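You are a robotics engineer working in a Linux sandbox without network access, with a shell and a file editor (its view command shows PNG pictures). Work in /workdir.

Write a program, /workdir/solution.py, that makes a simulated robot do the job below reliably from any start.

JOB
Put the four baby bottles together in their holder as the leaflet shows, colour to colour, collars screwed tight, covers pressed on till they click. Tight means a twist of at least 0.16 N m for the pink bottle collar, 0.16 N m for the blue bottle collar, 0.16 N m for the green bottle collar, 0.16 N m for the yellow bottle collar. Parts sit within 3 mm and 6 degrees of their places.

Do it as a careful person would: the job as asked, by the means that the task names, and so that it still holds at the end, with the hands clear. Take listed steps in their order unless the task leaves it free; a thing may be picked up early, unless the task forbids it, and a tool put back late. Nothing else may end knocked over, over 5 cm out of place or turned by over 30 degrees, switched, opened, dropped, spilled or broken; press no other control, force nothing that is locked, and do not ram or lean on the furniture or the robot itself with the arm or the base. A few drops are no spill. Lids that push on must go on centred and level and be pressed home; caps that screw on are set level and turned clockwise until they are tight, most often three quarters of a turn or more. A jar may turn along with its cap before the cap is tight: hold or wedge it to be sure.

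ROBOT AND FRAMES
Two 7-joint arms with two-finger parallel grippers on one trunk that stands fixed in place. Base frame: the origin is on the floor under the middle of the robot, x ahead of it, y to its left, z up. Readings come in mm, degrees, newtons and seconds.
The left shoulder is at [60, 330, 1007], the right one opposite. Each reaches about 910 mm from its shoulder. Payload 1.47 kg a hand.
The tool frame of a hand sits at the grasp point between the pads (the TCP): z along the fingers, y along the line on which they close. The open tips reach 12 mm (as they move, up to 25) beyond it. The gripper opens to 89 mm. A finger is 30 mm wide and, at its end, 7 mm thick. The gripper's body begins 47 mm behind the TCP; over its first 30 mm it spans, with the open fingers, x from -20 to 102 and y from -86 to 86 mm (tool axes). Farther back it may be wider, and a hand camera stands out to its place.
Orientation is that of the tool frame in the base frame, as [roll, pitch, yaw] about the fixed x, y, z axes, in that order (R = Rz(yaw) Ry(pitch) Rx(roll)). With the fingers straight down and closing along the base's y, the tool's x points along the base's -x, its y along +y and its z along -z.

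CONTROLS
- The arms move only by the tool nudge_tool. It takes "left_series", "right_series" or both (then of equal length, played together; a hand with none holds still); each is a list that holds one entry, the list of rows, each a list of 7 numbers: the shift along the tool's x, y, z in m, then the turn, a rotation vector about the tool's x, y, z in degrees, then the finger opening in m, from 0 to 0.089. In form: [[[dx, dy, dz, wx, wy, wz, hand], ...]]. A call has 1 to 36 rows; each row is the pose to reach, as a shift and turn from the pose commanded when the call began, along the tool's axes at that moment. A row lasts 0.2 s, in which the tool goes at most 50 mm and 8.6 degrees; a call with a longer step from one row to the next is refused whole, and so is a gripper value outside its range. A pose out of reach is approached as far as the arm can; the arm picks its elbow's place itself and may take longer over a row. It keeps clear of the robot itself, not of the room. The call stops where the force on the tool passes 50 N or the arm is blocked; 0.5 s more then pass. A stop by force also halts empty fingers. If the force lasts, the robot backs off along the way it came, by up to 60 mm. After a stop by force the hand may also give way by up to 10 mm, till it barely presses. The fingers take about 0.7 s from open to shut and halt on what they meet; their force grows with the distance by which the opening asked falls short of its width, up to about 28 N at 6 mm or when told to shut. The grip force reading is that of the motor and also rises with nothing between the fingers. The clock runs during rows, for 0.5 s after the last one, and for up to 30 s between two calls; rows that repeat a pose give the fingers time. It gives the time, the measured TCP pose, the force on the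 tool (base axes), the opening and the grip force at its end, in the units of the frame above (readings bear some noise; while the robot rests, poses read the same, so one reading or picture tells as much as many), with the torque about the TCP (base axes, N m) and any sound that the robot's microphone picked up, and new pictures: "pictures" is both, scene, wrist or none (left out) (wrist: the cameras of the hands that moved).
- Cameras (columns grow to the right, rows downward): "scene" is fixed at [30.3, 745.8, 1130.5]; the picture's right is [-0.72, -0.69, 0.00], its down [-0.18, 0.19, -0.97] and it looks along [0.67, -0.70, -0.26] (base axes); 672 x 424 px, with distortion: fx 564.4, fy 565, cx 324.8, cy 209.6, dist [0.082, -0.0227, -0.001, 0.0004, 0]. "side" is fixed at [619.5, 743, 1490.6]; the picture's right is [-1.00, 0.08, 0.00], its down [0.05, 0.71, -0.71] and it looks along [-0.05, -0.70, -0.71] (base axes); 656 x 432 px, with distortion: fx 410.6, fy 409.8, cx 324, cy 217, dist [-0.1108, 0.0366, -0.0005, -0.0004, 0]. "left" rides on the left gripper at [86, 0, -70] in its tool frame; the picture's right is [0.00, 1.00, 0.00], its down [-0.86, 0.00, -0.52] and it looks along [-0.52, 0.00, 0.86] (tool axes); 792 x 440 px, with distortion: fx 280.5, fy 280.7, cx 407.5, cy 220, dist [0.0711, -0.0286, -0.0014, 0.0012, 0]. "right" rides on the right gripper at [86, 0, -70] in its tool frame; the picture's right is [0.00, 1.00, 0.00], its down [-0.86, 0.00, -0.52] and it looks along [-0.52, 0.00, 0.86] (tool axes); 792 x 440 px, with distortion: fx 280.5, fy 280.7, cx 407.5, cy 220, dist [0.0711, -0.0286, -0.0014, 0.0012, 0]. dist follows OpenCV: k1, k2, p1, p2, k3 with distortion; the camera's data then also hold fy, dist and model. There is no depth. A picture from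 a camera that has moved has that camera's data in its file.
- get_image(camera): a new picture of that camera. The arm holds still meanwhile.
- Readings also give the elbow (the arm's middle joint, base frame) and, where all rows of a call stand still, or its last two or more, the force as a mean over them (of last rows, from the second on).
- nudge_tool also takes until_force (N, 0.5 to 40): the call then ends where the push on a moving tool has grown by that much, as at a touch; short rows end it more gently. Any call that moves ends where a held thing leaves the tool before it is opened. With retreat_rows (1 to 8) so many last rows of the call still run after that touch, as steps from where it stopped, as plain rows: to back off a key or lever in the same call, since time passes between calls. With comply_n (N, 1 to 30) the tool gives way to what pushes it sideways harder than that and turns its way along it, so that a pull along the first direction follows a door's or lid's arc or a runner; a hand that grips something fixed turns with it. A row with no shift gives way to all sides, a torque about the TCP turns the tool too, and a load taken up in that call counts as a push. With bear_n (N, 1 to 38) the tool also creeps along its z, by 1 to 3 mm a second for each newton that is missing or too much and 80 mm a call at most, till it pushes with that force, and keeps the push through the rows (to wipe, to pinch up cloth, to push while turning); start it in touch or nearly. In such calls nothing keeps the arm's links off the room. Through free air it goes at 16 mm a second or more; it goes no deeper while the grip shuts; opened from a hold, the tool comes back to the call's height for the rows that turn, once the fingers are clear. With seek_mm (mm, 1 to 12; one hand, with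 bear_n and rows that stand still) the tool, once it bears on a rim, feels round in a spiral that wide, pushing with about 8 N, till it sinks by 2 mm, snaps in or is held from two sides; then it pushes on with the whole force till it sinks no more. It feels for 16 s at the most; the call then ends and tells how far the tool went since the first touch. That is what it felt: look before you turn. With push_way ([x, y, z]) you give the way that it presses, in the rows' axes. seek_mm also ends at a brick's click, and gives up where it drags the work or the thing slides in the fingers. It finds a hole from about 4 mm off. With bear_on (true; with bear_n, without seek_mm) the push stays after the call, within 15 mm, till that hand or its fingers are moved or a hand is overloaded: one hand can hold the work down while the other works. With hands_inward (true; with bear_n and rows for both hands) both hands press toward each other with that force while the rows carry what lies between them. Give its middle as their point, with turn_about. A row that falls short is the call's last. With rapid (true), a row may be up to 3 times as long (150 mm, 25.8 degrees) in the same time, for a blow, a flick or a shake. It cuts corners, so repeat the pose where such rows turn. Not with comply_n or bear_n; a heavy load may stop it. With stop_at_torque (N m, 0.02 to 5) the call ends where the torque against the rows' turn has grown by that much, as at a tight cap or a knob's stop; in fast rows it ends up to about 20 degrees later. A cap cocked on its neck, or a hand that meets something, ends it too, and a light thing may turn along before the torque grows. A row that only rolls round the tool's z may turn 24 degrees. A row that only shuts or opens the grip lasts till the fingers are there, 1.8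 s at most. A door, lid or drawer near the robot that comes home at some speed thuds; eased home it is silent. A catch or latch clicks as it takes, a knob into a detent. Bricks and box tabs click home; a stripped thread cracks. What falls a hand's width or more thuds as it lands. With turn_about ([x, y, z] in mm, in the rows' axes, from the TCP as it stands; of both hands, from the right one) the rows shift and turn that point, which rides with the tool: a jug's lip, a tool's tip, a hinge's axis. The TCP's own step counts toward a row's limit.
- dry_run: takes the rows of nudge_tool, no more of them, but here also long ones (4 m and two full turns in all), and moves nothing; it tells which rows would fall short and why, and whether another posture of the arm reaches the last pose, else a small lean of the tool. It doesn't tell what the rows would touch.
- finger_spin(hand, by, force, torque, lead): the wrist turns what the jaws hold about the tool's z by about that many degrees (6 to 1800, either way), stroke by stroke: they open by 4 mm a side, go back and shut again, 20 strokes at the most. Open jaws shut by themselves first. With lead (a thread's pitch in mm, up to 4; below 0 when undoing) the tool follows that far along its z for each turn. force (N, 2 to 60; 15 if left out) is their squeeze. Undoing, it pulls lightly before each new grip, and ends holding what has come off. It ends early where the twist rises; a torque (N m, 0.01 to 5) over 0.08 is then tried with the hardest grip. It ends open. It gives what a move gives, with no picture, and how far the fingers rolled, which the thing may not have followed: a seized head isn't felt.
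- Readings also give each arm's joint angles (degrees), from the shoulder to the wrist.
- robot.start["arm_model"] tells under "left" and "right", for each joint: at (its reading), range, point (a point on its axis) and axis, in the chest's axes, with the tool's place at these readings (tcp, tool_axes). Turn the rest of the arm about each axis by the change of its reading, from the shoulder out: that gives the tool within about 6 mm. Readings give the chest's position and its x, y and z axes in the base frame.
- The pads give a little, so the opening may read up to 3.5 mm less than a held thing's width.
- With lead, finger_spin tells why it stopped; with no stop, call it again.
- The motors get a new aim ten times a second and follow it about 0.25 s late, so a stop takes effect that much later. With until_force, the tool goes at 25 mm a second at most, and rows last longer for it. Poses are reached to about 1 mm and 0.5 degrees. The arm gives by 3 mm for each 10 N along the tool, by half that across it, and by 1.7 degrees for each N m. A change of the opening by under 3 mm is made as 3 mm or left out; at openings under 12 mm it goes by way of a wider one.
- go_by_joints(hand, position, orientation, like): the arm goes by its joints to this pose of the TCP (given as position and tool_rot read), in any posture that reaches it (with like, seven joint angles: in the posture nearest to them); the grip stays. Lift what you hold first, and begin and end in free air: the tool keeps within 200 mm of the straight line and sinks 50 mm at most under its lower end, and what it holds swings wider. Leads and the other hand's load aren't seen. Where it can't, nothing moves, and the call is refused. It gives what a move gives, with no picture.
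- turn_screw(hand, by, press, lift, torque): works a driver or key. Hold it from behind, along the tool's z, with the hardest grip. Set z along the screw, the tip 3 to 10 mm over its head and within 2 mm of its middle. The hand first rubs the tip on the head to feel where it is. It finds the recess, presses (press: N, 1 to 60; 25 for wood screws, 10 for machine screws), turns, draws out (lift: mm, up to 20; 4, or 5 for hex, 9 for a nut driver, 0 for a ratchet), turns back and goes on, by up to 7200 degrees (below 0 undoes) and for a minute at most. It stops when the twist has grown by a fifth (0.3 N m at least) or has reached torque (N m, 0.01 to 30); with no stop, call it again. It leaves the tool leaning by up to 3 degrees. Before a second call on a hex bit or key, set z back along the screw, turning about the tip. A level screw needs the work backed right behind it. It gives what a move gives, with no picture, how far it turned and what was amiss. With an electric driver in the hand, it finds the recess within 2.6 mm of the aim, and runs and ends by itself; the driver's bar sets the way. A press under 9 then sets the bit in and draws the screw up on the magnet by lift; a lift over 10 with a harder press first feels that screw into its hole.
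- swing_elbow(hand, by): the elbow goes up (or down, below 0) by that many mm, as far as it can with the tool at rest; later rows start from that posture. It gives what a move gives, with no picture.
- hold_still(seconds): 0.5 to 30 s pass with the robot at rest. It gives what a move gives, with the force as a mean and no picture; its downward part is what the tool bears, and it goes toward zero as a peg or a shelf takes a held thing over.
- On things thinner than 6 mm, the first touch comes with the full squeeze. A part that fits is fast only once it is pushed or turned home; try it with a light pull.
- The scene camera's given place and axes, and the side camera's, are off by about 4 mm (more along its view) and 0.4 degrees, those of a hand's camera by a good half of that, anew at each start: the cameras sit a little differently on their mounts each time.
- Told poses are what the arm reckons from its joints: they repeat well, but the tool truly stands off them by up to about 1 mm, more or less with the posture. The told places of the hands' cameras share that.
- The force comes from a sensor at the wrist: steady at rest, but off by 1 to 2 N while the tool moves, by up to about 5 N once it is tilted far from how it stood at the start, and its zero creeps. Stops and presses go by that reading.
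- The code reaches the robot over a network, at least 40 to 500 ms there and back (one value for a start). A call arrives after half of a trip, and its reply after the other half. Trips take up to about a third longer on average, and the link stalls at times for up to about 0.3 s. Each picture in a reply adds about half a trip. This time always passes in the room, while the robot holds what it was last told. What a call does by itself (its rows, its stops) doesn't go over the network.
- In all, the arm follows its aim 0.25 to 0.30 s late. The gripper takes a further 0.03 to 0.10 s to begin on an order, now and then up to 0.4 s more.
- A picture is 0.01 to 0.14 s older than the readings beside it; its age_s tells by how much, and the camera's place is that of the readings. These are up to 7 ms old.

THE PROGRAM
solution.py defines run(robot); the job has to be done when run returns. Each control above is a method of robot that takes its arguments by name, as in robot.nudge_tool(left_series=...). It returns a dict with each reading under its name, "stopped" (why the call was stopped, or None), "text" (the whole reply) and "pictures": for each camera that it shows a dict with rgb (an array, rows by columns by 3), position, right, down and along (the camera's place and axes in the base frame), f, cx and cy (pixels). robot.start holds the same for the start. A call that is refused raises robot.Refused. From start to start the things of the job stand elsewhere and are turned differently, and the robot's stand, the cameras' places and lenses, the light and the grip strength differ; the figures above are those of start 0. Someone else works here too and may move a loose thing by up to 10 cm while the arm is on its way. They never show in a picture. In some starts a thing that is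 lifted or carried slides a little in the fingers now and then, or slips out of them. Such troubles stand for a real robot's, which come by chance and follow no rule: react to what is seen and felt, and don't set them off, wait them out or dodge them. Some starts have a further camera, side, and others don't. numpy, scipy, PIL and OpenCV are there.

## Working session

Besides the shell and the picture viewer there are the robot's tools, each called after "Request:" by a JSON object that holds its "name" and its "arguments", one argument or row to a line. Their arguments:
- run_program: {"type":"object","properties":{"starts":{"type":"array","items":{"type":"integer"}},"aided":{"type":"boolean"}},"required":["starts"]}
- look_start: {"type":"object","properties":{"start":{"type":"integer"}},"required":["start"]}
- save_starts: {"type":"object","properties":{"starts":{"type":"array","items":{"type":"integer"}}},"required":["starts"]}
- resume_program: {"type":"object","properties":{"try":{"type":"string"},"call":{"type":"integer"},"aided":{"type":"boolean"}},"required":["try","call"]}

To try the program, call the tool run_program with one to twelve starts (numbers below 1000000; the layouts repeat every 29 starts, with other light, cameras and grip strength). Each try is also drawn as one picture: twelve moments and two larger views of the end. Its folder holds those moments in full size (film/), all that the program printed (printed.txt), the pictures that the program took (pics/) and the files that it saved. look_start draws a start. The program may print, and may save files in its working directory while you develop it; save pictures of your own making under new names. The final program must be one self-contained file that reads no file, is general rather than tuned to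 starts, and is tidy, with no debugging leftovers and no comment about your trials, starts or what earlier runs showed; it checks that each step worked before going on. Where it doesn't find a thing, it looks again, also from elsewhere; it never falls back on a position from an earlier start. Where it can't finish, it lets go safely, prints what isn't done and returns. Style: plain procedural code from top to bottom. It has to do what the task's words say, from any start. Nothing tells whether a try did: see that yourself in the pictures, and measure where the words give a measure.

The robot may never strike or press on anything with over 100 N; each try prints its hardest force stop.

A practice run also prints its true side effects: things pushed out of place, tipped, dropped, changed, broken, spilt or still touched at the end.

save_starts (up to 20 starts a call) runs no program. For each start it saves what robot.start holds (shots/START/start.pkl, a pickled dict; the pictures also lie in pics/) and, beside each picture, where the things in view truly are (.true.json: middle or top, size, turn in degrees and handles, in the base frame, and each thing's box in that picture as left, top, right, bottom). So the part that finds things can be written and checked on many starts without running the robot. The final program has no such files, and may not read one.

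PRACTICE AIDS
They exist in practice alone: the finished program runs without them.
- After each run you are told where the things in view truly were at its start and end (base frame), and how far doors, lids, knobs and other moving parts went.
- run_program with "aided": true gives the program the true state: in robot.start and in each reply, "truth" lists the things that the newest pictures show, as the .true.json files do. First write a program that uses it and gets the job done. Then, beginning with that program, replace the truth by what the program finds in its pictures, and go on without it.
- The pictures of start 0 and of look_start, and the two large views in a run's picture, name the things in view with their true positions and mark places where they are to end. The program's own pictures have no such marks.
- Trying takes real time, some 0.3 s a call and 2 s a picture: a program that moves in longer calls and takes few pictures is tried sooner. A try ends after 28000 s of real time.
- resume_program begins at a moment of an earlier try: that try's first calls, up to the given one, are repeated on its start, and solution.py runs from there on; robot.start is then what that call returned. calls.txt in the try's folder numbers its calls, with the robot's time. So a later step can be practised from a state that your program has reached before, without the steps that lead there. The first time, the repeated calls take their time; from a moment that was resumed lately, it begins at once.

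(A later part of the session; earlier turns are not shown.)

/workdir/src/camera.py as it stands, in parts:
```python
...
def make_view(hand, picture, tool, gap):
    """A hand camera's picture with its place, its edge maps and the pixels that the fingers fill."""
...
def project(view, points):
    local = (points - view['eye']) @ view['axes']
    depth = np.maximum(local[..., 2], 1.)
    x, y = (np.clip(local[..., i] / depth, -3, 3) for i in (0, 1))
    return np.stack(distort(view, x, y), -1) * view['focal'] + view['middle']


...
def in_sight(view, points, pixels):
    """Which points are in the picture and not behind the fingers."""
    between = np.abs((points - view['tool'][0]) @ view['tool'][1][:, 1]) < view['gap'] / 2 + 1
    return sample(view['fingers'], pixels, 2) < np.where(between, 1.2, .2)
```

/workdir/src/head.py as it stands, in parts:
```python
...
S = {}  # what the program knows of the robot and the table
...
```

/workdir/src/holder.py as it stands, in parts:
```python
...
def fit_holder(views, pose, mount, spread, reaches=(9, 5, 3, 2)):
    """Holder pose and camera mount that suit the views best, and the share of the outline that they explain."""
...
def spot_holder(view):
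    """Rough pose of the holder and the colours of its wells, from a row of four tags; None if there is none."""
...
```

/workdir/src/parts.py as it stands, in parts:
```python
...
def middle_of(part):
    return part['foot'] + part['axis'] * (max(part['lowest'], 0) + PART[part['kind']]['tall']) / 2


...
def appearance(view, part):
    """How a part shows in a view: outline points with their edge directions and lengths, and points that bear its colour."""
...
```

```bash
cd /workdir && cut -c1-230 runs/020_start30/printed.txt | head -150
```

```text
9 27 feel_holder left -> 770.10 gap 15.9 F(-0.2 -0.2 0.3) 
17 51 feel_holder right -> 770.20 gap 15.9 F(-0.3 -0.6 -0.2) 
26 79 SURVEY pic 16 cpu 27 20 loose of 20 {'pink': 0, 'blue': 0, 'green': 0, 'yellow': 0} holder (750.3 104.9 770.1 0.0) bias (-0.5 0.3 0.1)
    bottle/ye(721.4 403.4 740.6) f0.93 bottle/gr(567.7 299.3 740.6) f0.91 bottle/pi(683.8 294.5 740.6) f0.90 bottle/bl(615.4 395.7 740.6) f0.81 vent/(767.5 -163.3 751.1) f1.35 vent/(827.3 -191.2 751.1) f1.33 vent/(739.5 -223.1 751
26 79 plan_step bottle yellow -> plan left bottle/ye(721.4 403.4 740.6) f0.93 (750.3 -12.1 745.6) w-3.0 lean 20 yaw 6 -26 
   UNSEEN pic 17 bottle/ye(722.2 403.7 740.6) f0.99 -> bottle/ye(710.8 414.1 740.6) f0.12
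29 111 take -> None gap 69.7 F(0.0 0.0 0.0) 
29 111 put_on -> False 
38 139 SURVEY pic 26 cpu 27 20 loose of 20 {'pink': 0, 'blue': 0, 'green': 0, 'yellow': 0} holder (750.3 104.9 770.1 0.0) bias (-0.5 0.3 0.1)
    bottle/ye(679.7 414.4 740.6) f0.92 bottle/gr(567.8 299.5 740.6) f0.90 bottle/pi(684.1 294.7 740.6) f0.90 bottle/bl(615.6 395.5 740.6) f0.81 vent/(767.4 -163.0 751.1) f1.39 vent/(739.8 -222.9 751.1) f1.35 vent/(827.3 -191.0 751
38 139 plan_step bottle yellow -> plan left bottle/ye(679.7 414.4 740.6) f0.92 (750.3 -12.1 745.6) w-3.4 lean 20 yaw 8 -26 
44 180 take -> bottle/ye(-20.8 0.0 65.1)ax(3.4 -0.0 -9.4) f0.99 gap 51.3 F(0.2 0.2 0.2) T(-0.2 -0.2 0.6) t0 
46 189 bring_near -> bottle/ye(-20.6 0.0 65.3)ax(3.4 -0.0 -9.4) f0.92 gap 51.3 F(0.0 0.0 0.0) T(0.2 -0.3 0.4) t0 
48 194 lower -> -0.13 gap 51.3 F(0.2 -0.2 0.8) 
48 194 seat_load -> True gap 51.3 F(0.2 -0.2 0.8) 
50 197 let_go -> bottle/ye(750.9 -12.1 745.6) f0.88 T(-0.1 -0.1 0.6) t0 
50 197 put_on -> True 
50 197 plan_step bottle green -> plan left bottle/gr(567.8 299.5 740.6) f0.90 (750.3 65.9 745.6) w-2.5 lean 14 yaw -3 -21 
51 201 neighbours_in_place -> True 
55 209 take -> bottle/gr(-16.6 0.0 65.2)ax(2.4 -0.0 -9.7) f1.02 gap 50.5 F(0.1 0.2 0.0) T(-0.5 -0.3 0.6) t0 
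56 214 bring_near -> bottle/gr(-16.7 -0.0 65.5)ax(2.4 0.0 -9.7) f0.76 gap 50.5 F(0.0 0.0 0.0) T(-0.8 0.2 0.8) t0 
58 219 lower -> -0.26 gap 50.5 F(-0.1 0.3 0.3) 
58 219 seat_load -> True gap 50.5 F(-0.1 0.3 0.3) 
60 222 let_go -> bottle/gr(751.8 66.5 745.6) f0.81 T(-0.2 -0.5 0.6) t0 
60 222 put_on -> True 
60 222 plan_step bottle blue -> plan left bottle/bl(615.6 395.5 740.6) f0.81 (750.3 143.9 745.6) w-2.6 lean 14 yaw 7 -30 
61 226 neighbours_in_place -> True 
65 234 take -> bottle/bl(-15.8 -0.0 66.3)ax(2.4 0.0 -9.7) f1.10 gap 50.5 F(0.7 1.1 2.4) T(-0.0 -0.0 0.6) t0 
66 240 bring_near -> bottle/bl(-16.0 0.0 65.8)ax(2.4 0.0 -9.7) f0.79 gap 50.5 F(0.0 0.0 0.0) T(-0.4 -0.4 0.6) t0 
68 245 lower -> 0.37 gap 50.5 F(0.0 0.4 0.8) 
68 245 seat_load -> True gap 50.5 F(0.0 0.4 0.8) 
70 248 let_go -> bottle/bl(750.3 143.6 745.6) f0.82 T(-0.7 -0.4 0.6) t0 
70 248 put_on -> True 
70 248 plan_step bottle pink -> plan left bottle/pi(684.1 294.7 740.6) f0.90 (750.3 221.9 745.6) w-2.3 lean 14 yaw -3 -24 
71 251 neighbours_in_place -> True 
75 259 take -> bottle/pi(-15.9 0.0 65.2)ax(2.4 -0.0 -9.7) f1.00 gap 50.5 F(-0.1 -0.1 0.1) T(-0.8 -0.5 0.6) t0 
76 262 bring_near -> bottle/pi(-15.5 0.0 65.2)ax(2.4 0.0 -9.7) f0.84 gap 50.5 F(0.0 0.0 0.0) T(0.1 0.4 0.5) t0 
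78 267 lower -> 0.26 gap 50.5 F(-0.3 -0.2 1.2) 
78 267 seat_load -> True gap 50.5 F(-0.3 -0.2 1.2) 
80 270 let_go -> bottle/pi(750.9 221.9 745.6) f0.84 T(-0.1 -0.1 0.6) t0 
80 270 put_on -> True 
80 270 plan_step vent pink -> None 
80 270 plan_step vent blue -> plan right vent/(767.4 -163.0 751.1) f1.39 (750.3 143.6 785.6) w-5.3 lean 38 yaw 13 34 
82 278 neighbours_in_place -> True 
86 284 take -> vent/(-46.8 0.0 74.7)ax(6.2 0.0 -7.9) f1.38 gap 33.5 F(-0.1 -0.1 0.2) T(-1.1 -0.4 -0.4) t0 
87 291 bring_near -> vent/(-48.2 -0.0 76.2)ax(6.2 0.0 -7.9) f1.03 gap 33.5 F(0.0 0.0 0.0) T(-0.6 -1.2 -1.9) t0 
89 297 lower -> -2.40 gap 33.5 F(-0.1 -0.1 1.1) 
89 297 seat_load -> True gap 33.5 F(-0.1 -0.1 1.1) 
91 300 let_go -> vent/(750.6 144.7 785.6) f1.13 T(-1.4 -0.3 0.1) t0 
91 300 put_on -> True 
91 300 plan_step vent pink -> plan left vent/(750.6 144.7 785.6) f1.13 (750.9 221.9 785.6) w-2.1 lean 14 yaw -15 -9 
93 309 neighbours_in_place -> True 
97 315 take -> vent/(-22.3 -0.0 82.7)ax(2.4 -0.0 -9.7) f0.80 gap 33.5 F(-0.1 0.0 0.3) T(-1.7 -0.1 0.1) t0 
98 319 bring_near -> vent/(-21.3 0.0 83.0)ax(2.4 0.0 -9.7) f0.82 gap 33.5 F(0.0 0.0 0.0) T(-0.4 -0.3 -0.0) t0 
100 325 lower -> -0.24 gap 33.5 F(-0.4 0.2 0.9) 
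100 325 seat_load -> True gap 33.5 F(-0.4 0.2 0.9) 
102 328 let_go -> vent/(751.2 221.9 785.6) f0.97 T(-0.8 -0.1 0.1) t0 
102 328 put_on -> True 
102 328 plan_step vent blue -> plan right vent/(827.3 -191.0 751.1) f1.35 (750.3 143.6 785.6) w-5.4 lean 38 yaw 10 34 
104 336 neighbours_in_place -> True 
108 342 take -> vent/(-47.4 -0.0 74.9)ax(6.2 0.0 -7.9) f1.44 gap 33.5 F(0.1 0.0 0.1) T(-0.2 -1.0 -0.4) t0 
109 349 bring_near -> vent/(-48.0 -0.0 75.7)ax(6.2 -0.0 -7.9) f1.05 gap 33.5 F(0.0 0.0 0.0) T(-0.6 -1.4 -1.3) t0 
111 355 lower -> -1.64 gap 33.5 F(0.1 -0.1 0.9) 
111 355 seat_load -> True gap 33.5 F(0.1 -0.1 0.9) 
113 358 let_go -> vent/(750.6 145.2 785.6) f1.16 T(-0.4 0.2 0.1) t0 
113 358 put_on -> True 
113 358 plan_step vent green -> plan right vent/(739.8 -222.9 751.1) f1.35 (751.8 66.5 785.6) w-3.9 lean 28 yaw 9 30 
114 362 neighbours_in_place -> True 
118 368 take -> vent/(-37.9 -0.0 79.3)ax(4.7 0.0 -8.8) f1.19 gap 34.3 F(-0.2 -0.2 0.3) T(-1.8 -0.9 -0.4) t0 
119 375 bring_near -> vent/(-37.0 -0.0 79.8)ax(4.7 0.0 -8.8) f0.96 gap 34.3 F(0.0 0.0 0.0) T(0.1 -0.8 0.6) t0 
121 381 lower -> -0.66 gap 34.3 F(0.0 -0.1 0.9) 
121 381 seat_load -> True gap 34.3 F(0.0 -0.1 0.9) 
123 384 let_go -> vent/(752.4 67.6 785.6) f0.95 T(-0.6 0.6 0.1) t0 
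123 384 put_on -> True 
123 384 plan_step vent yellow -> plan right vent/(799.8 -250.9 751.1) f1.32 (750.9 -12.1 785.6) w-3.0 lean 20 yaw 6 25 
124 387 neighbours_in_place -> True 
128 394 take -> vent/(-28.9 -0.0 82.4)ax(3.4 -0.0 -9.4) f1.16 gap 34.3 F(0.1 0.1 0.2) T(-0.6 -0.3 -0.4) t0 
129 400 bring_near -> vent/(-28.8 -0.0 82.5)ax(3.4 0.0 -9.4) f0.79 gap 34.3 F(0.0 0.0 0.0) T(0.1 -0.2 0.4) t0 
131 406 lower -> -0.34 gap 34.3 F(-0.1 -0.2 0.7) 
131 406 seat_load -> True gap 34.3 F(-0.1 -0.2 0.7) 
133 409 let_go -> vent/(750.9 -11.6 785.6) f0.98 T(-0.1 -0.6 0.1) t0 
133 409 put_on -> True 
133 409 plan_step teat yellow -> plan right teat/(646.4 -11.0 740.6) f1.03 (750.9 -12.1 848.6) w-2.2 lean 18 yaw 29 25 
134 412 neighbours_in_place -> True 
138 419 take -> teat/(-14.3 0.0 52.7)ax(3.1 -0.0 -9.5) f1.01 gap 8.1 F(0.2 0.0 -0.2) T(-0.4 -1.0 0.6) t1 
139 422 bring_near -> teat/(-14.5 -0.0 52.8)ax(3.1 -0.0 -9.5) f0.76 gap 8.1 F(0.0 0.0 0.0) T(-0.4 -1.1 0.2) t1 
141 426 lower -> -0.18 gap 8.1 F(0.0 0.0 0.5) 
141 426 seat_load -> True gap 8.1 F(0.0 0.0 0.5) 
143 429 let_go -> teat/(751.5 -11.8 848.6) f0.74 T(-0.5 -0.8 0.6) t0 
143 429 put_on -> True 
143 429 plan_step teat green -> plan left teat/(667.8 132.0 740.6) f1.06 (751.8 66.5 848.6) w-2.6 lean 16 yaw -18 -21 
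145 438 neighbours_in_place -> True 
149 444 take -> teat/(-12.0 0.0 51.6)ax(2.7 -0.0 -9.6) f0.89 gap 8.1 F(0.1 -0.2 0.4) T(-1.0 0.5 0.6) t1 
150 448 bring_near -> teat/(-12.7 0.0 52.3)ax(2.7 -0.0 -9.6) f0.53 gap 8.1 F(0.0 0.0 0.0) T(-0.8 0.5 -0.4) t1 
152 452 lower -> -1.10 gap 8.1 F(-0.3 0.0 0.5) 
152 452 seat_load -> True gap 8.1 F(-0.3 0.0 0.5) 
154 454 let_go -> teat/(752.9 66.2 848.6) f0.80 T(-1.1 0.2 0.6) t0 
154 454 put_on -> True 
154 454 plan_step teat pink -> plan left teat/(669.9 76.2 740.6) f1.07 (750.9 221.9 848.6) w-2.7 lean 20 yaw -23 -9 
155 457 neighbours_in_place -> True 
159 464 take -> teat/(-15.0 -0.0 52.3)ax(3.4 0.0 -9.4) f0.96 gap 8.1 F(0.3 0.1 -0.1) T(-0.4 -0.4 0.6) t1 
160 469 bring_near -> teat/(-15.1 0.0 52.9)ax(3.4 0.0 -9.4) f0.66 gap 8.1 F(0.0 0.0 0.0) T(-0.6 -0.8 -0.3) t1 
162 472 lower -> -0.68 gap 8.1 F(0.4 0.4 1.0) 
162 472 seat_load -> True gap 8.1 F(0.4 0.4 1.0) 
164 475 let_go -> teat/(751.2 221.6 848.6) f0.72 T(-0.8 -0.4 0.6) t0 
164 475 put_on -> True 
164 475 plan_step teat blue -> plan left teat/(680.8 225.9 740.6) f0.95 (750.3 143.6 848.6) w-3.0 lean 24 yaw -10 -15 
165 478 neighbours_in_place -> True 
169 484 take -> teat/(-16.6 -0.0 53.0)ax(4.1 0.0 -9.1) f0.71 gap 8.1 F(0.0 0.1 0.0) T(-1.2 -0.4 -0.4) t1 
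170 488 bring_near -> teat/(-19.5 0.0 56.2)ax(4.1 0.0 -9.1) f0.80 gap 8.1 F(0.0 0.0 0.0) T(-1.7 0.6 -4.1) t2 
172 492 lower -> -3.14 gap 8.1 F(0.2 -0.1 -0.2) 
172 492 seat_load -> True gap 8.1 F(0.2 -0.1 -0.2) 
174 495 let_go -> teat/(751.5 144.5 848.6) f0.74 T(-0.5 0.5 0.6) t0 
174 495 put_on -> True 
174 495 plan_step collar pink -> plan left collar/pi(567.3 69.0 740.6) f1.31 (750.9 221.9 838.1) w-2.0 lean 14 yaw -27 -9 
175 498 neighbours_in_place -> True 
179 506 take -> collar/pi(-5.6 0.0 27.8)ax(2.4 -0.0 -9.7) f1.23 gap 48.1 F(0.1 -0.1 0.0) T(-0.1 -0.3 0.6) t0 
180 511 bring_near -> collar/pi(-5.7 -0.0 27.7)ax(2.4 -0.0 -9.7) f1.15 gap 48.1 F(0.0 0.0 0.0) T(-0.5 0.2 0.6) t0 
182 517 lower -> -0.04 gap 48.1 F(0.6 0.0 0.3) 
182 517 seat_load -> True gap 48.1 F(0.6 0.0 0.3) 
184 520 let_go -> collar/pi(751.2 221.4 838.1) f1.11 T(-0.8 -0.6 0.1) t0 
192 539 stroke (751.2 221.4 840.1) 20 12 -> [46.4, [0.03]] 
198 553 stroke (751.2 221.4 839.4) 20 12 -> [46.4, [0.03]] 
204 566 stroke (751.2 221.4 838.6) 20 12 -> [46.7, [0.03]] 
210 580 stroke (751.2 221.4 837.9) 20 12 -> [47.2, [0.01]] 
216 594 stroke (751.2 221.4 837.2) 20 12 -> [47.2, [0.01]] 
222 608 stroke (751.2 221.4 836.4) 20 12 -> [47.5, [0.03]] 
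225 614 stroke (751.2 221.4 833.1) 20 31 -> [17.6, []] 
234 632 stroke (751.2 221.4 832.0) 20 31 -> [41.6, [0.01, 0.01, 0.01, 0.23]] 
   STOP 236 stopped in row 1 (left hand): the held thing left the tool; the commanded pose is now the measured one (754.1 222.6 886.4) (-0.1 0.2 0.2) 
237 639 stroke (751.2 221.4 832.0) 20 31 -> [24.8, []] 
246 655 stroke (751.2 221.4 830.9) 20 31 -> [42.1, [0.19, 0.19, 0.31, 0.31]] 
248 658 let_go -> collar/pi(751.5 222.2 833.1) f0.83 T(-0.5 0.2 0.1) t0 
248 658 screw_tight -> [True, collar/pi(751.5 222.2 833.1) f0.83] 
248 658 put_on -> True 
248 658 plan_step collar yellow -> plan right collar/ye(569.4 143.7 740.6) f1.37 (750.9 -12.1 838.1) w-2.7 lean 18 yaw 43 25 
250 666 neighbours_in_place -> True 
254 674 take -> collar/ye(-5.8 0.0 28.9)ax(3.1 -0.0 -9.5) f1.18 gap 46.4 F(-0.2 -0.1 0.0) 
255 680 bring_near -> collar/ye(-6.1 -0.0 28.7)ax(3.1 0.0 -9.5) f1.07 gap 46.4 F(0.0 0.0 0.0) 
257 685 lower -> 12.67 gap 46.4 F(0.2 -0.4 -0.9) 
258 703 seat_load -> True gap 46.4 F(-1.9 -3.0 6.5) 
260 707 let_go -> collar/ye(749.9 -11.0 838.1) f0.97 
268 727 stroke (749.9 -11.0 840.1) 24 12 -> [48.1, [-0.07]] 
274 741 stroke (749.9 -11.0 839.4) 24 12 -> [48.1, [-0.05]] 
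280 754 stroke (749.9 -11.0 838.6) 24 12 -> [47.5, [-0.04]] 
286 768 stroke (749.9 -11.0 837.9) 24 12 -> [47.5, [-0.03]] 
292 782 stroke (749.9 -11.0 837.2) 24 12 -> [46.7, [-0.07]] 
298 796 stroke (749.9 -11.0 836.4) 24 12 -> [46.4, [-0.05]] 
307 813 stroke (749.9 -11.0 833.1) 24 31 -> [40.5, [0.04, 0.01, 0.19, 0.08]] 
316 830 stroke (749.9 -11.0 833.1) 24 31 -> [40.8, [0.25, 0.15, 0.08, 0.09]] 
```

View /workdir/runs/020_start30/film.png

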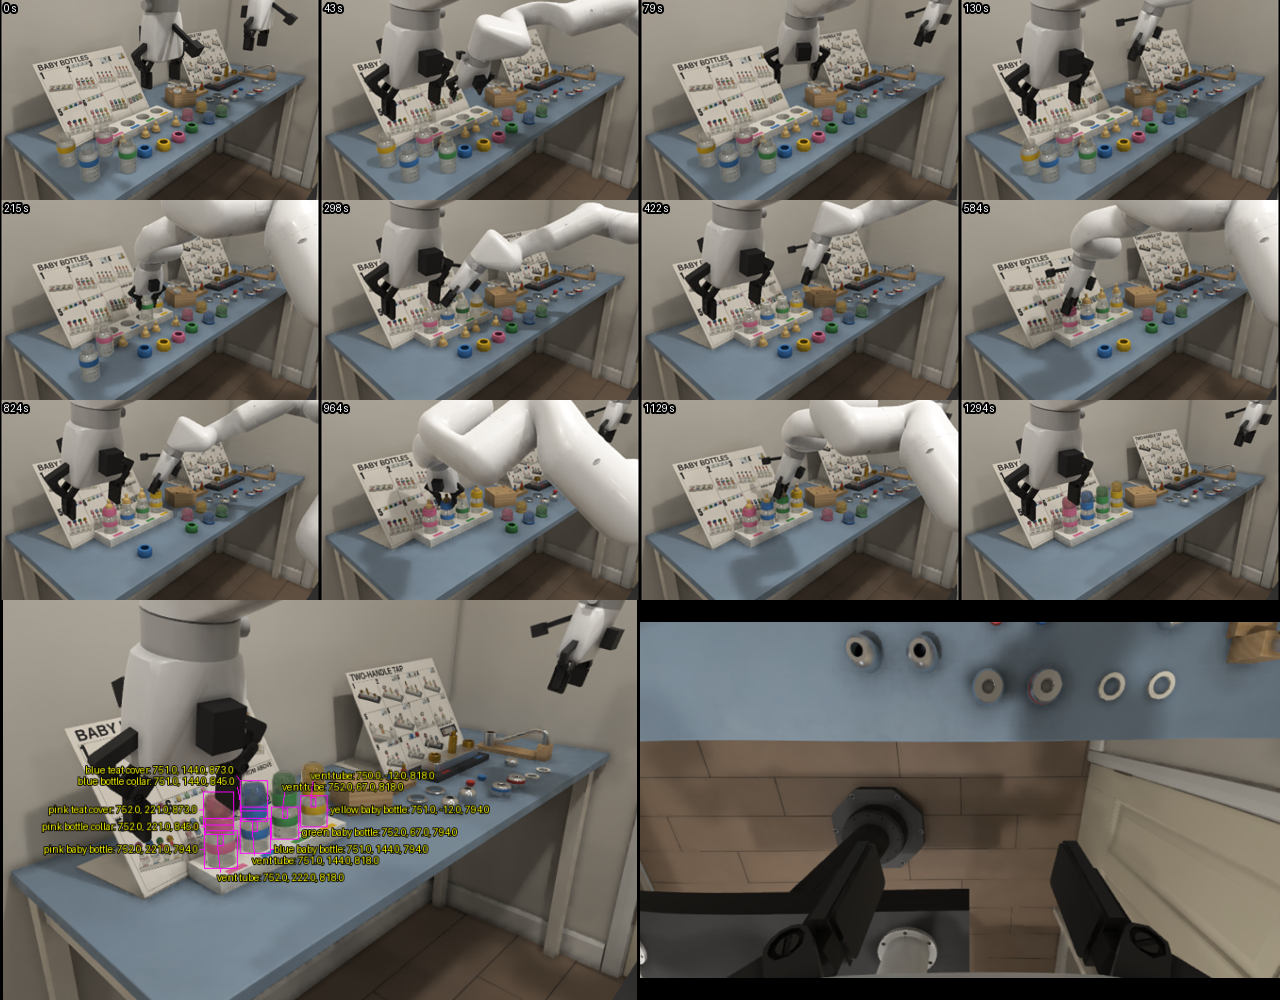

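```bash
cd /workdir && cut -c1-200 runs/020_start30/printed.txt | sed -n '150,215p' | grep -v "neighbours\|put_on" ; echo; cut -c1-200 runs/020_start33/printed.txt | head -12; grep -n "stroke\|STOP\|UNSEEN\|False\|None" runs/020_start33/printed.txt | cut -c1-190 | head -80
```

```text
316 830 stroke (749.9 -11.0 833.1) 24 31 -> [40.8, [0.25, 0.15, 0.08, 0.09]] 
325 846 stroke (749.9 -11.0 833.1) 24 31 -> [40.8, [0.15, 0.29, 0.12, 0.14]] 
327 849 let_go -> collar/ye(749.9 -11.9 833.1) f0.76 
327 849 screw_tight -> [True, collar/ye(749.9 -11.9 833.1) f0.76] 
327 849 plan_step collar blue -> plan left collar/bl(588.0 212.4 740.6) f1.25 (750.3 143.6 838.1) w-2.2 lean 14 yaw -13 -15 
333 864 take -> collar/bl(-5.6 0.0 27.8)ax(2.4 0.0 -9.7) f1.15 gap 47.5 F(-0.1 -0.2 0.0) T(-0.7 -0.6 0.6) t0 
334 869 bring_near -> collar/bl(-5.3 0.0 27.7)ax(2.4 -0.0 -9.7) f1.10 gap 47.5 F(0.0 0.0 0.0) T(-0.8 0.1 0.4) t0 
336 875 lower -> 0.21 gap 47.5 F(0.5 0.2 0.9) 
336 875 seat_load -> True gap 47.5 F(0.5 0.2 0.9) 
338 878 let_go -> collar/bl(749.8 143.9 838.1) f1.09 T(-0.2 -0.1 0.1) t0 
346 898 stroke (749.8 143.9 840.1) 20 12 -> [47.5, [0.02]] 
352 912 stroke (749.8 143.9 839.4) 20 12 -> [47.5, [0.01]] 
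358 926 stroke (749.8 143.9 838.6) 20 12 -> [48.1, [0.01]] 
364 940 stroke (749.8 143.9 837.9) 20 12 -> [48.1, [-0.01]] 
370 953 stroke (749.8 143.9 837.2) 20 12 -> [48.1, [-0.02]] 
376 967 stroke (749.8 143.9 836.4) 20 12 -> [48.1, [0.02]] 
385 984 stroke (749.8 143.9 833.1) 20 31 -> [41.6, [-0.02, 0.00, 0.00, 0.03]] 
394 1000 stroke (749.8 143.9 833.1) 20 31 -> [40.8, [0.15, 0.29, 0.28, 0.26]] 
396 1003 let_go -> collar/bl(749.3 144.7 833.1) f0.86 T(-0.7 0.7 0.1) t0 
396 1003 screw_tight -> [True, collar/bl(749.3 144.7 833.1) f0.86] 
396 1003 plan_step collar green -> plan left collar/gr(575.8 -17.8 740.6) f1.28 (751.8 66.5 838.1) w-2.0 lean 14 yaw -34 -21 
401 1013 take -> collar/gr(-6.1 0.0 27.7)ax(2.4 -0.0 -9.7) f1.14 gap 47.5 F(0.1 -0.3 0.2) 
402 1018 bring_near -> collar/gr(-6.1 0.0 27.7)ax(2.4 -0.0 -9.7) f1.07 gap 47.5 F(0.0 0.0 0.0) 
404 1024 lower -> -0.10 gap 47.5 F(0.2 0.1 0.5) 
404 1024 seat_load -> True gap 47.5 F(0.2 0.1 0.5) 
406 1027 let_go -> collar/gr(751.6 66.5 838.1) f1.06 
414 1046 stroke (751.6 66.5 840.1) 20 12 -> [47.5, [0.02]] 
420 1060 stroke (751.6 66.5 839.4) 20 12 -> [48.1, [0.04]] 
426 1073 stroke (751.6 66.5 838.6) 20 12 -> [48.1, [0.03]] 
432 1087 stroke (751.6 66.5 837.9) 20 12 -> [48.1, [0.00]] 
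438 1101 stroke (751.6 66.5 837.2) 20 12 -> [48.1, [0.04]] 
444 1114 stroke (751.6 66.5 836.4) 20 12 -> [47.5, [0.02]] 
447 1121 stroke (751.6 66.5 833.1) 20 31 -> [17.3, []] 
456 1138 stroke (751.6 66.5 832.0) 20 31 -> [41.6, [0.03, 0.01, -0.05, 0.23]] 
465 1155 stroke (751.6 66.5 832.0) 20 31 -> [40.5, [0.22, 0.34, 0.21, 0.27]] 
467 1158 let_go -> collar/gr(751.3 67.3 833.1) f0.77 
467 1158 screw_tight -> [True, collar/gr(751.3 67.3 833.1) f0.77] 
467 1158 plan_step cover pink -> plan left cover/pi(649.7 -87.1 740.6) f1.11 (750.9 221.9 852.6) w-2.3 lean 14 yaw -35 -9 
472 1168 take -> cover/pi(-7.0 0.0 32.8)ax(2.4 -0.0 -9.7) f1.04 gap 41.3 F(0.4 0.3 1.6) T(-1.5 0.8 0.1) t0 
473 1175 bring_near -> cover/pi(-6.2 0.0 32.2)ax(2.4 -0.0 -9.7) f0.72 gap 41.3 F(0.0 0.0 0.0) T(-0.2 -0.5 0.8) t0 
475 1180 lower -> 0.29 gap 46.7 F(-0.2 -0.2 0.7) 
475 1180 seat_load -> True gap 46.7 F(-0.2 -0.2 0.7) 
478 1188 press_on -> True gap 46.4 F(0.4 0.1 2.8) heard: snap
480 1191 let_go -> cover/pi(750.9 221.1 852.6) f0.86 T(-1.1 0.1 2.1) t0 
480 1191 plan_step cover blue -> plan left cover/bl(569.8 -121.8 740.6) f1.03 (750.3 143.6 852.6) w-2.3 lean 14 yaw -42 -15 
485 1202 take -> cover/bl(-6.5 0.0 32.2)ax(2.4 -0.0 -9.7) f1.05 gap 42.4 F(-0.2 0.0 0.0) T(-0.4 0.2 0.1) t0 
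486 1209 bring_near -> cover/bl(-6.0 0.0 32.1)ax(2.4 -0.0 -9.7) f0.90 gap 42.4 F(0.0 0.0 0.0) T(-0.1 -0.1 0.9) t0 
488 1214 lower -> -0.24 gap 48.1 F(0.2 0.3 1.2) 
488 1214 seat_load -> True gap 48.1 F(0.2 0.3 1.2) 
490 1219 press_on -> True gap 48.1 F(0.2 -0.4 2.1) heard: snap
492 1222 let_go -> cover/bl(750.6 143.3 852.6) f0.82 T(-0.4 -0.7 2.1) t0 
492 1222 plan_step cover green -> plan left cover/gr(567.2 -212.6 740.6) f0.87 (751.8 66.5 852.6) w-2.6 lean 16 yaw -47 -21 
497 1234 take -> cover/gr(-7.9 0.0 32.6)ax(2.7 0.0 -9.6) f1.10 gap 42.1 F(-0.2 0.1 -0.1) 
498 1241 bring_near -> cover/gr(-6.7 0.0 31.6)ax(2.7 -0.0 -9.6) f0.91 gap 42.1 F(0.0 0.0 0.0) 
500 1246 lower -> 0.74 gap 47.5 F(-0.1 0.5 1.0) 
500 1246 seat_load -> True gap 47.5 F(-0.1 0.5 1.0) 

9 26 feel_holder left -> 770.61 gap 15.7 F(-0.5 -0.1 -0.5) 
17 50 feel_holder right -> 769.59 gap 16.0 F(0.1 -0.1 0.2) 
26 78 SURVEY pic 16 cpu 27 20 loose of 20 {'pink': 0, 'blue': 0, 'green': 0, 'yellow': 0} holder (752.0 104.8 762.7 -0.1) bias (-1.7 0.1 6.9)
    bottle/gr(635.7 318.9 733.2) f0.78 bottle/pi(733.0 298.4 733.2) f0.76 bottle/ye(769.2 401.0 733.2) f0.74 bottle/bl(626.1 408.2 733.2) f0.68 vent/(734.7 -152.5 743.7) f1.35 vent/(798.9 -135.5 743.7
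26 78 plan_step bottle yellow -> plan left bottle/ye(769.2 401.0 733.2) f0.74 (751.7 -12.2 738.2) w-3.0 lean 20 yaw 6 -26 
31 116 take -> bottle/ye(-21.2 0.0 65.3)ax(3.4 -0.0 -9.4) f0.80 gap 50.4 F(-0.2 0.2 0.3) T(1.0 0.8 -6.8) t0 
33 125 bring_near -> bottle/ye(-20.6 0.0 65.1)ax(3.4 0.0 -9.4) f0.84 gap 50.4 F(0.0 0.0 0.0) T(0.6 -0.4 -6.2) t0 
35 129 lower -> 0.43 gap 50.4 F(0.2 -0.1 1.1) 
35 129 seat_load -> True gap 50.4 F(0.2 -0.1 1.1) 
37 132 let_go -> bottle/ye(752.3 -12.2 738.2) f0.87 T(1.3 -0.2 -6.8) t0 
37 132 put_on -> True 
37 132 plan_step bottle green -> plan left bottle/gr(635.7 318.9 733.2) f0.78 (751.9 65.8 738.2) w-2.6 lean 14 yaw -1 -21 
107:170 488 stroke (751.0 221.3 832.7) 20 12 -> [47.3, [0.03]] 
108:176 501 stroke (751.0 221.3 832.0) 20 12 -> [47.6, [0.03]] 
109:182 515 stroke (751.0 221.3 831.3) 20 12 -> [47.6, [0.00]] 
110:188 528 stroke (751.0 221.3 830.5) 20 12 -> [47.9, [0.00]] 
111:194 542 stroke (751.0 221.3 829.8) 20 12 -> [47.9, [0.01]] 
112:200 555 stroke (751.0 221.3 829.1) 20 12 -> [47.9, [0.02]] 
113:203 561 stroke (751.0 221.3 825.7) 20 31 -> [47.9, []] 
114:206 567 stroke (751.0 221.3 826.8) 20 31 -> [47.9, []] 
115:209 573 stroke (751.0 221.3 827.9) 20 31 -> [47.9, []] 
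116:218 590 stroke (751.0 221.3 829.0) 20 31 -> [42.0, [0.05, 0.04, 0.05, 0.32]] 
117:227 606 stroke (751.0 221.3 829.0) 20 31 -> [41.7, [0.32, 0.23, 0.22, 0.28]] 
128:249 677 stroke (750.7 -12.7 832.7) 24 12 -> [46.8, [-0.01]] 
129:255 690 stroke (750.7 -12.7 832.0) 24 12 -> [46.5, [-0.01]] 
130:261 704 stroke (750.7 -12.7 831.3) 24 12 -> [46.8, [0.01]] 
131:267 717 stroke (750.7 -12.7 830.5) 24 12 -> [46.8, [0.02]] 
132:273 731 stroke (750.7 -12.7 829.8) 24 12 -> [47.3, [-0.01]] 
133:279 744 stroke (750.7 -12.7 829.1) 24 12 -> [47.3, [-0.04]] 
134:282 751 stroke (750.7 -12.7 825.7) 24 31 -> [17.1, []] 
135:291 767 stroke (750.7 -12.7 824.6) 24 31 -> [41.2, [-0.01, 0.04, -0.01, 0.23]] 
136:300 783 stroke (750.7 -12.7 824.6) 24 31 -> [42.0, [0.22, 0.23, 0.29, 0.14]] 
155:333 892 stroke (750.2 64.7 832.7) 20 12 -> [47.6, [0.01]] 
156:339 906 stroke (750.2 64.7 832.0) 20 12 -> [47.6, [0.01]] 
157:345 919 stroke (750.2 64.7 831.3) 20 12 -> [47.6, [-0.03]] 
158:351 933 stroke (750.2 64.7 830.5) 20 12 -> [47.3, [0.01]] 
159:357 946 stroke (750.2 64.7 829.8) 20 12 -> [46.8, [0.01]] 
160:363 960 stroke (750.2 64.7 829.1) 20 12 -> [46.5, [-0.02]] 
161:366 966 stroke (750.2 64.7 825.7) 20 31 -> [46.8, []] 
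162:369 973 stroke (750.2 64.7 826.8) 20 31 -> [46.5, []] 
163:372 979 stroke (750.2 64.7 827.9) 20 31 -> [46.5, []] 
164:375 985 stroke (750.2 64.7 829.0) 20 31 -> [46.5, []] 
165:378 991 stroke (750.2 64.7 830.1) 20 31 -> [45.6, []] 
166:387 1008 stroke (750.2 64.7 830.7) 20 31 -> [40.9, [0.01, 0.02, 0.03, 0.21]] 
167:396 1024 stroke (750.2 64.7 830.7) 20 31 -> [40.9, [0.27, 0.29, 0.27, 0.19]] 
168:   UNSEEN pic 82 collar/gr(750.2 64.7 825.7) f0.91 -> collar/gr(750.2 64.7 825.7) f0.72
169:398 1026 let_go -> None 
170:398 1026 screw_tight -> [True, None] 
171:398 1026 put_on -> False 
172:   UNSEEN pic 83 teat/(752.3 145.5 841.2) f0.70 -> teat/(750.2 141.3 841.2) f0.44
173:   UNSEEN pic 83 vent/(751.2 146.1 778.2) f1.08 -> vent/(755.5 148.0 778.2) f0.32
174:   UNSEEN pic 83 bottle/bl(752.1 145.3 738.2) f0.78 -> bottle/bl(750.7 140.9 738.2) f0.42
177:407 1054 plan_step bottle blue -> None 
180:416 1104 plan_step bottle blue -> None 
```

```bash
cd /workdir && cat tmp/dat.py && cat > tmp/dv.py <<'E'
# dev helper for logs of the full program (debug build)
import sys,os,time,pickle; sys.path.insert(0,'/workdir/tmp')
for _f in ('head','motion','camera','holder','parts','scene','handle','fasten','rescue','main'):
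    if os.path.exists(f'/workdir/src/{_f}.py'): exec(compile(open(f'/workdir/src/{_f}.py').read(),f'/workdir/src/{_f}.py','exec'))
np.set_printoptions(precision=2,suppress=True,linewidth=200)
def load(run): return pickle.load(open(f'/workdir/runs/{run}/log.pkl','rb'))
def state(e):
    S.clear(); S.update(pickle.loads(e['state']))
def V(e):
    c=dict(e['pic']); c['rgb']=cv2.imdecode(c['png'],1)[:,:,::-1].copy()
    v=make_view(e['hand'],c,e['pose'],e['gap']); v['rgb']=c['rgb']; return v
def crop(v,P,half,out=300):
    u=project(v,P); s=out/(2*half*v['focal'][0]/((P-v['eye'])@v['axes'][:,2]))
    M=np.array([[s,0,out/2-s*u[0]],[0,s,out/2-s*u[1]]])
    return cv2.warpAffine(v['rgb'],M,(out,out),flags=cv2.INTER_CUBIC),M
def overlay(v,parts,half=40,out=380,gain=1.4):
    im,M=crop(v,middle_of(parts[0]),half,out); im=cv2.convertScaleAbs(im,alpha=gain)
    for p,col in zip(parts,[(0,255,0),(255,255,0),(0,255,255)]*4):
        pts=appearance(v,p)[0]; px=project(v,pts); ok=in_sight(v,pts,px)
        for q,o in zip(px,ok): cv2.circle(im,tuple(((M@[*q,1])*8).round().astype(int)),8,col if o else (255,0,0),-1,cv2.LINE_AA,3)
    return im
def sheet(ims,cols,name):
    h=max(i.shape[0] for i in ims); w=max(i.shape[1] for i in ims)
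    out=np.zeros((h*((len(ims)-1)//cols+1),w*cols,3),np.uint8)
    for k,i in enumerate(ims): out[k//cols*h:k//cols*h+i.shape[0],k%cols*w:k%cols*w+i.shape[1]]=i
    cv2.imwrite(name,out[:,:,::-1])
E
cat > tmp/h1.py <<'E'
exec(open('/workdir/tmp/dv.py').read())
for run in ('020_start30','020_start33'):
    L=load(run)
    for k in (0,4):
        state(L[k]); vs=[V(e) for e in L[k:k+4]]
        pose,wells=spot_holder(vs[0]); print(run,vs[0]['hand'],'spot',pose)
        spread = np.array([9, 9, 9, 3, 1.5, 1.5, 2.5, .25, .25, .25])
        p,m,sh=fit_holder(vs,pose,np.zeros(6),spread); print(' fit',p,m,sh)
        p,m,sh=fit_holder(vs,p,np.zeros(6),spread); print(' fit',p,m,sh)
        p[2]=770;spread[2]=.05
        p,m,sh=fit_holder(vs,p,np.zeros(6),spread); print(' fix',p,m,sh)
E
python tmp/h1.py
```

```text
import pickle, cv2, numpy as np, glob
def loadlog(run):
    L=pickle.load(open(glob.glob(f'/workdir/runs/{run}*/log.pkl')[0],'rb'))
    for e in L:
        e['pic']={k:(np.array(v,float) if isinstance(v,list) else v) for k,v in e['pic'].items()}
    return L
def cam(e):
    c=dict(e['pic']); c['rgb']=cv2.imdecode(c.pop('png'),1)[:,:,::-1].copy(); return c
def sheet(ims,cols,out,sc=1):
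    ims=[cv2.resize(a,None,fx=sc,fy=sc,interpolation=cv2.INTER_CUBIC if sc>1 else cv2.INTER_AREA) if sc!=1 else a for a in ims]
    H=max(a.shape[0] for a in ims);W=max(a.shape[1] for a in ims)
    o=np.zeros((-(-len(ims)//cols)*H,cols*W,3),np.uint8)
    for i,a in enumerate(ims):
        if a.ndim==2: a=np.dstack([a]*3)
        o[i//cols*H:i//cols*H+a.shape[0],i%cols*W:i%cols*W+a.shape[1]]=a
    cv2.imwrite(out,o[:,:,::-1])
020_start30 left spot [750.19 103.29 767.12   0.07]
 fit [750.33 104.91 767.69   0.  ] [ 0.06 -0.79 -0.68 -0.17 -0.25  0.01] 0.9627403846153846
 fit [750.34 104.92 767.72   0.01] [ 0.01 -0.77 -0.7  -0.17 -0.25  0.01] 0.9627403846153846
 fix [750.34 104.91 770.     0.01] [ 0.01 -0.34 -2.92 -0.17 -0.25  0.01] 0.9615384615384616
020_start30 right spot [746.73 107.34 764.66   0.2 ]
 fit [749.84 105.2  769.22   0.07] [ 0.48 -0.58 -4.34  0.05  0.36  0.21] 0.9639423076923077
 fit [749.84 105.2  769.24   0.08] [ 0.49 -0.57 -4.37  0.05  0.36  0.2 ] 0.9627403846153846
 fix [749.87 105.22 770.     0.09] [ 0.45 -0.72 -5.14  0.02  0.37  0.19] 0.9627403846153846
020_start33 left spot [751.23 105.34 762.48   0.08]
 fit [751.98 104.85 762.73  -0.12] [-0.08 -0.63 -0.21  0.06 -0.03  0.21] 0.96875
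 fit [751.97 104.84 762.74  -0.12] [-0.1  -0.61 -0.21  0.06 -0.02  0.2 ] 0.9675480769230769
 fix [751.95 104.82 770.    -0.1 ] [-0.09  0.64 -7.32  0.03 -0.02  0.19] 0.96875
020_start33 right spot [750.43 103.57 761.63   0.12]
 fit [750.26 105.   769.13  -0.02] [-1.95  0.74 -6.96  0.02  0.04  0.12] 0.9639423076923077
 fit [750.26 104.99 769.19  -0.01] [-1.95  0.72 -7.03  0.02  0.04  0.12] 0.9627403846153846
 fix [750.31 105.02 769.99  -0.01] [-1.98  0.59 -7.88 -0.01  0.05  0.11] 0.9675480769230769
```

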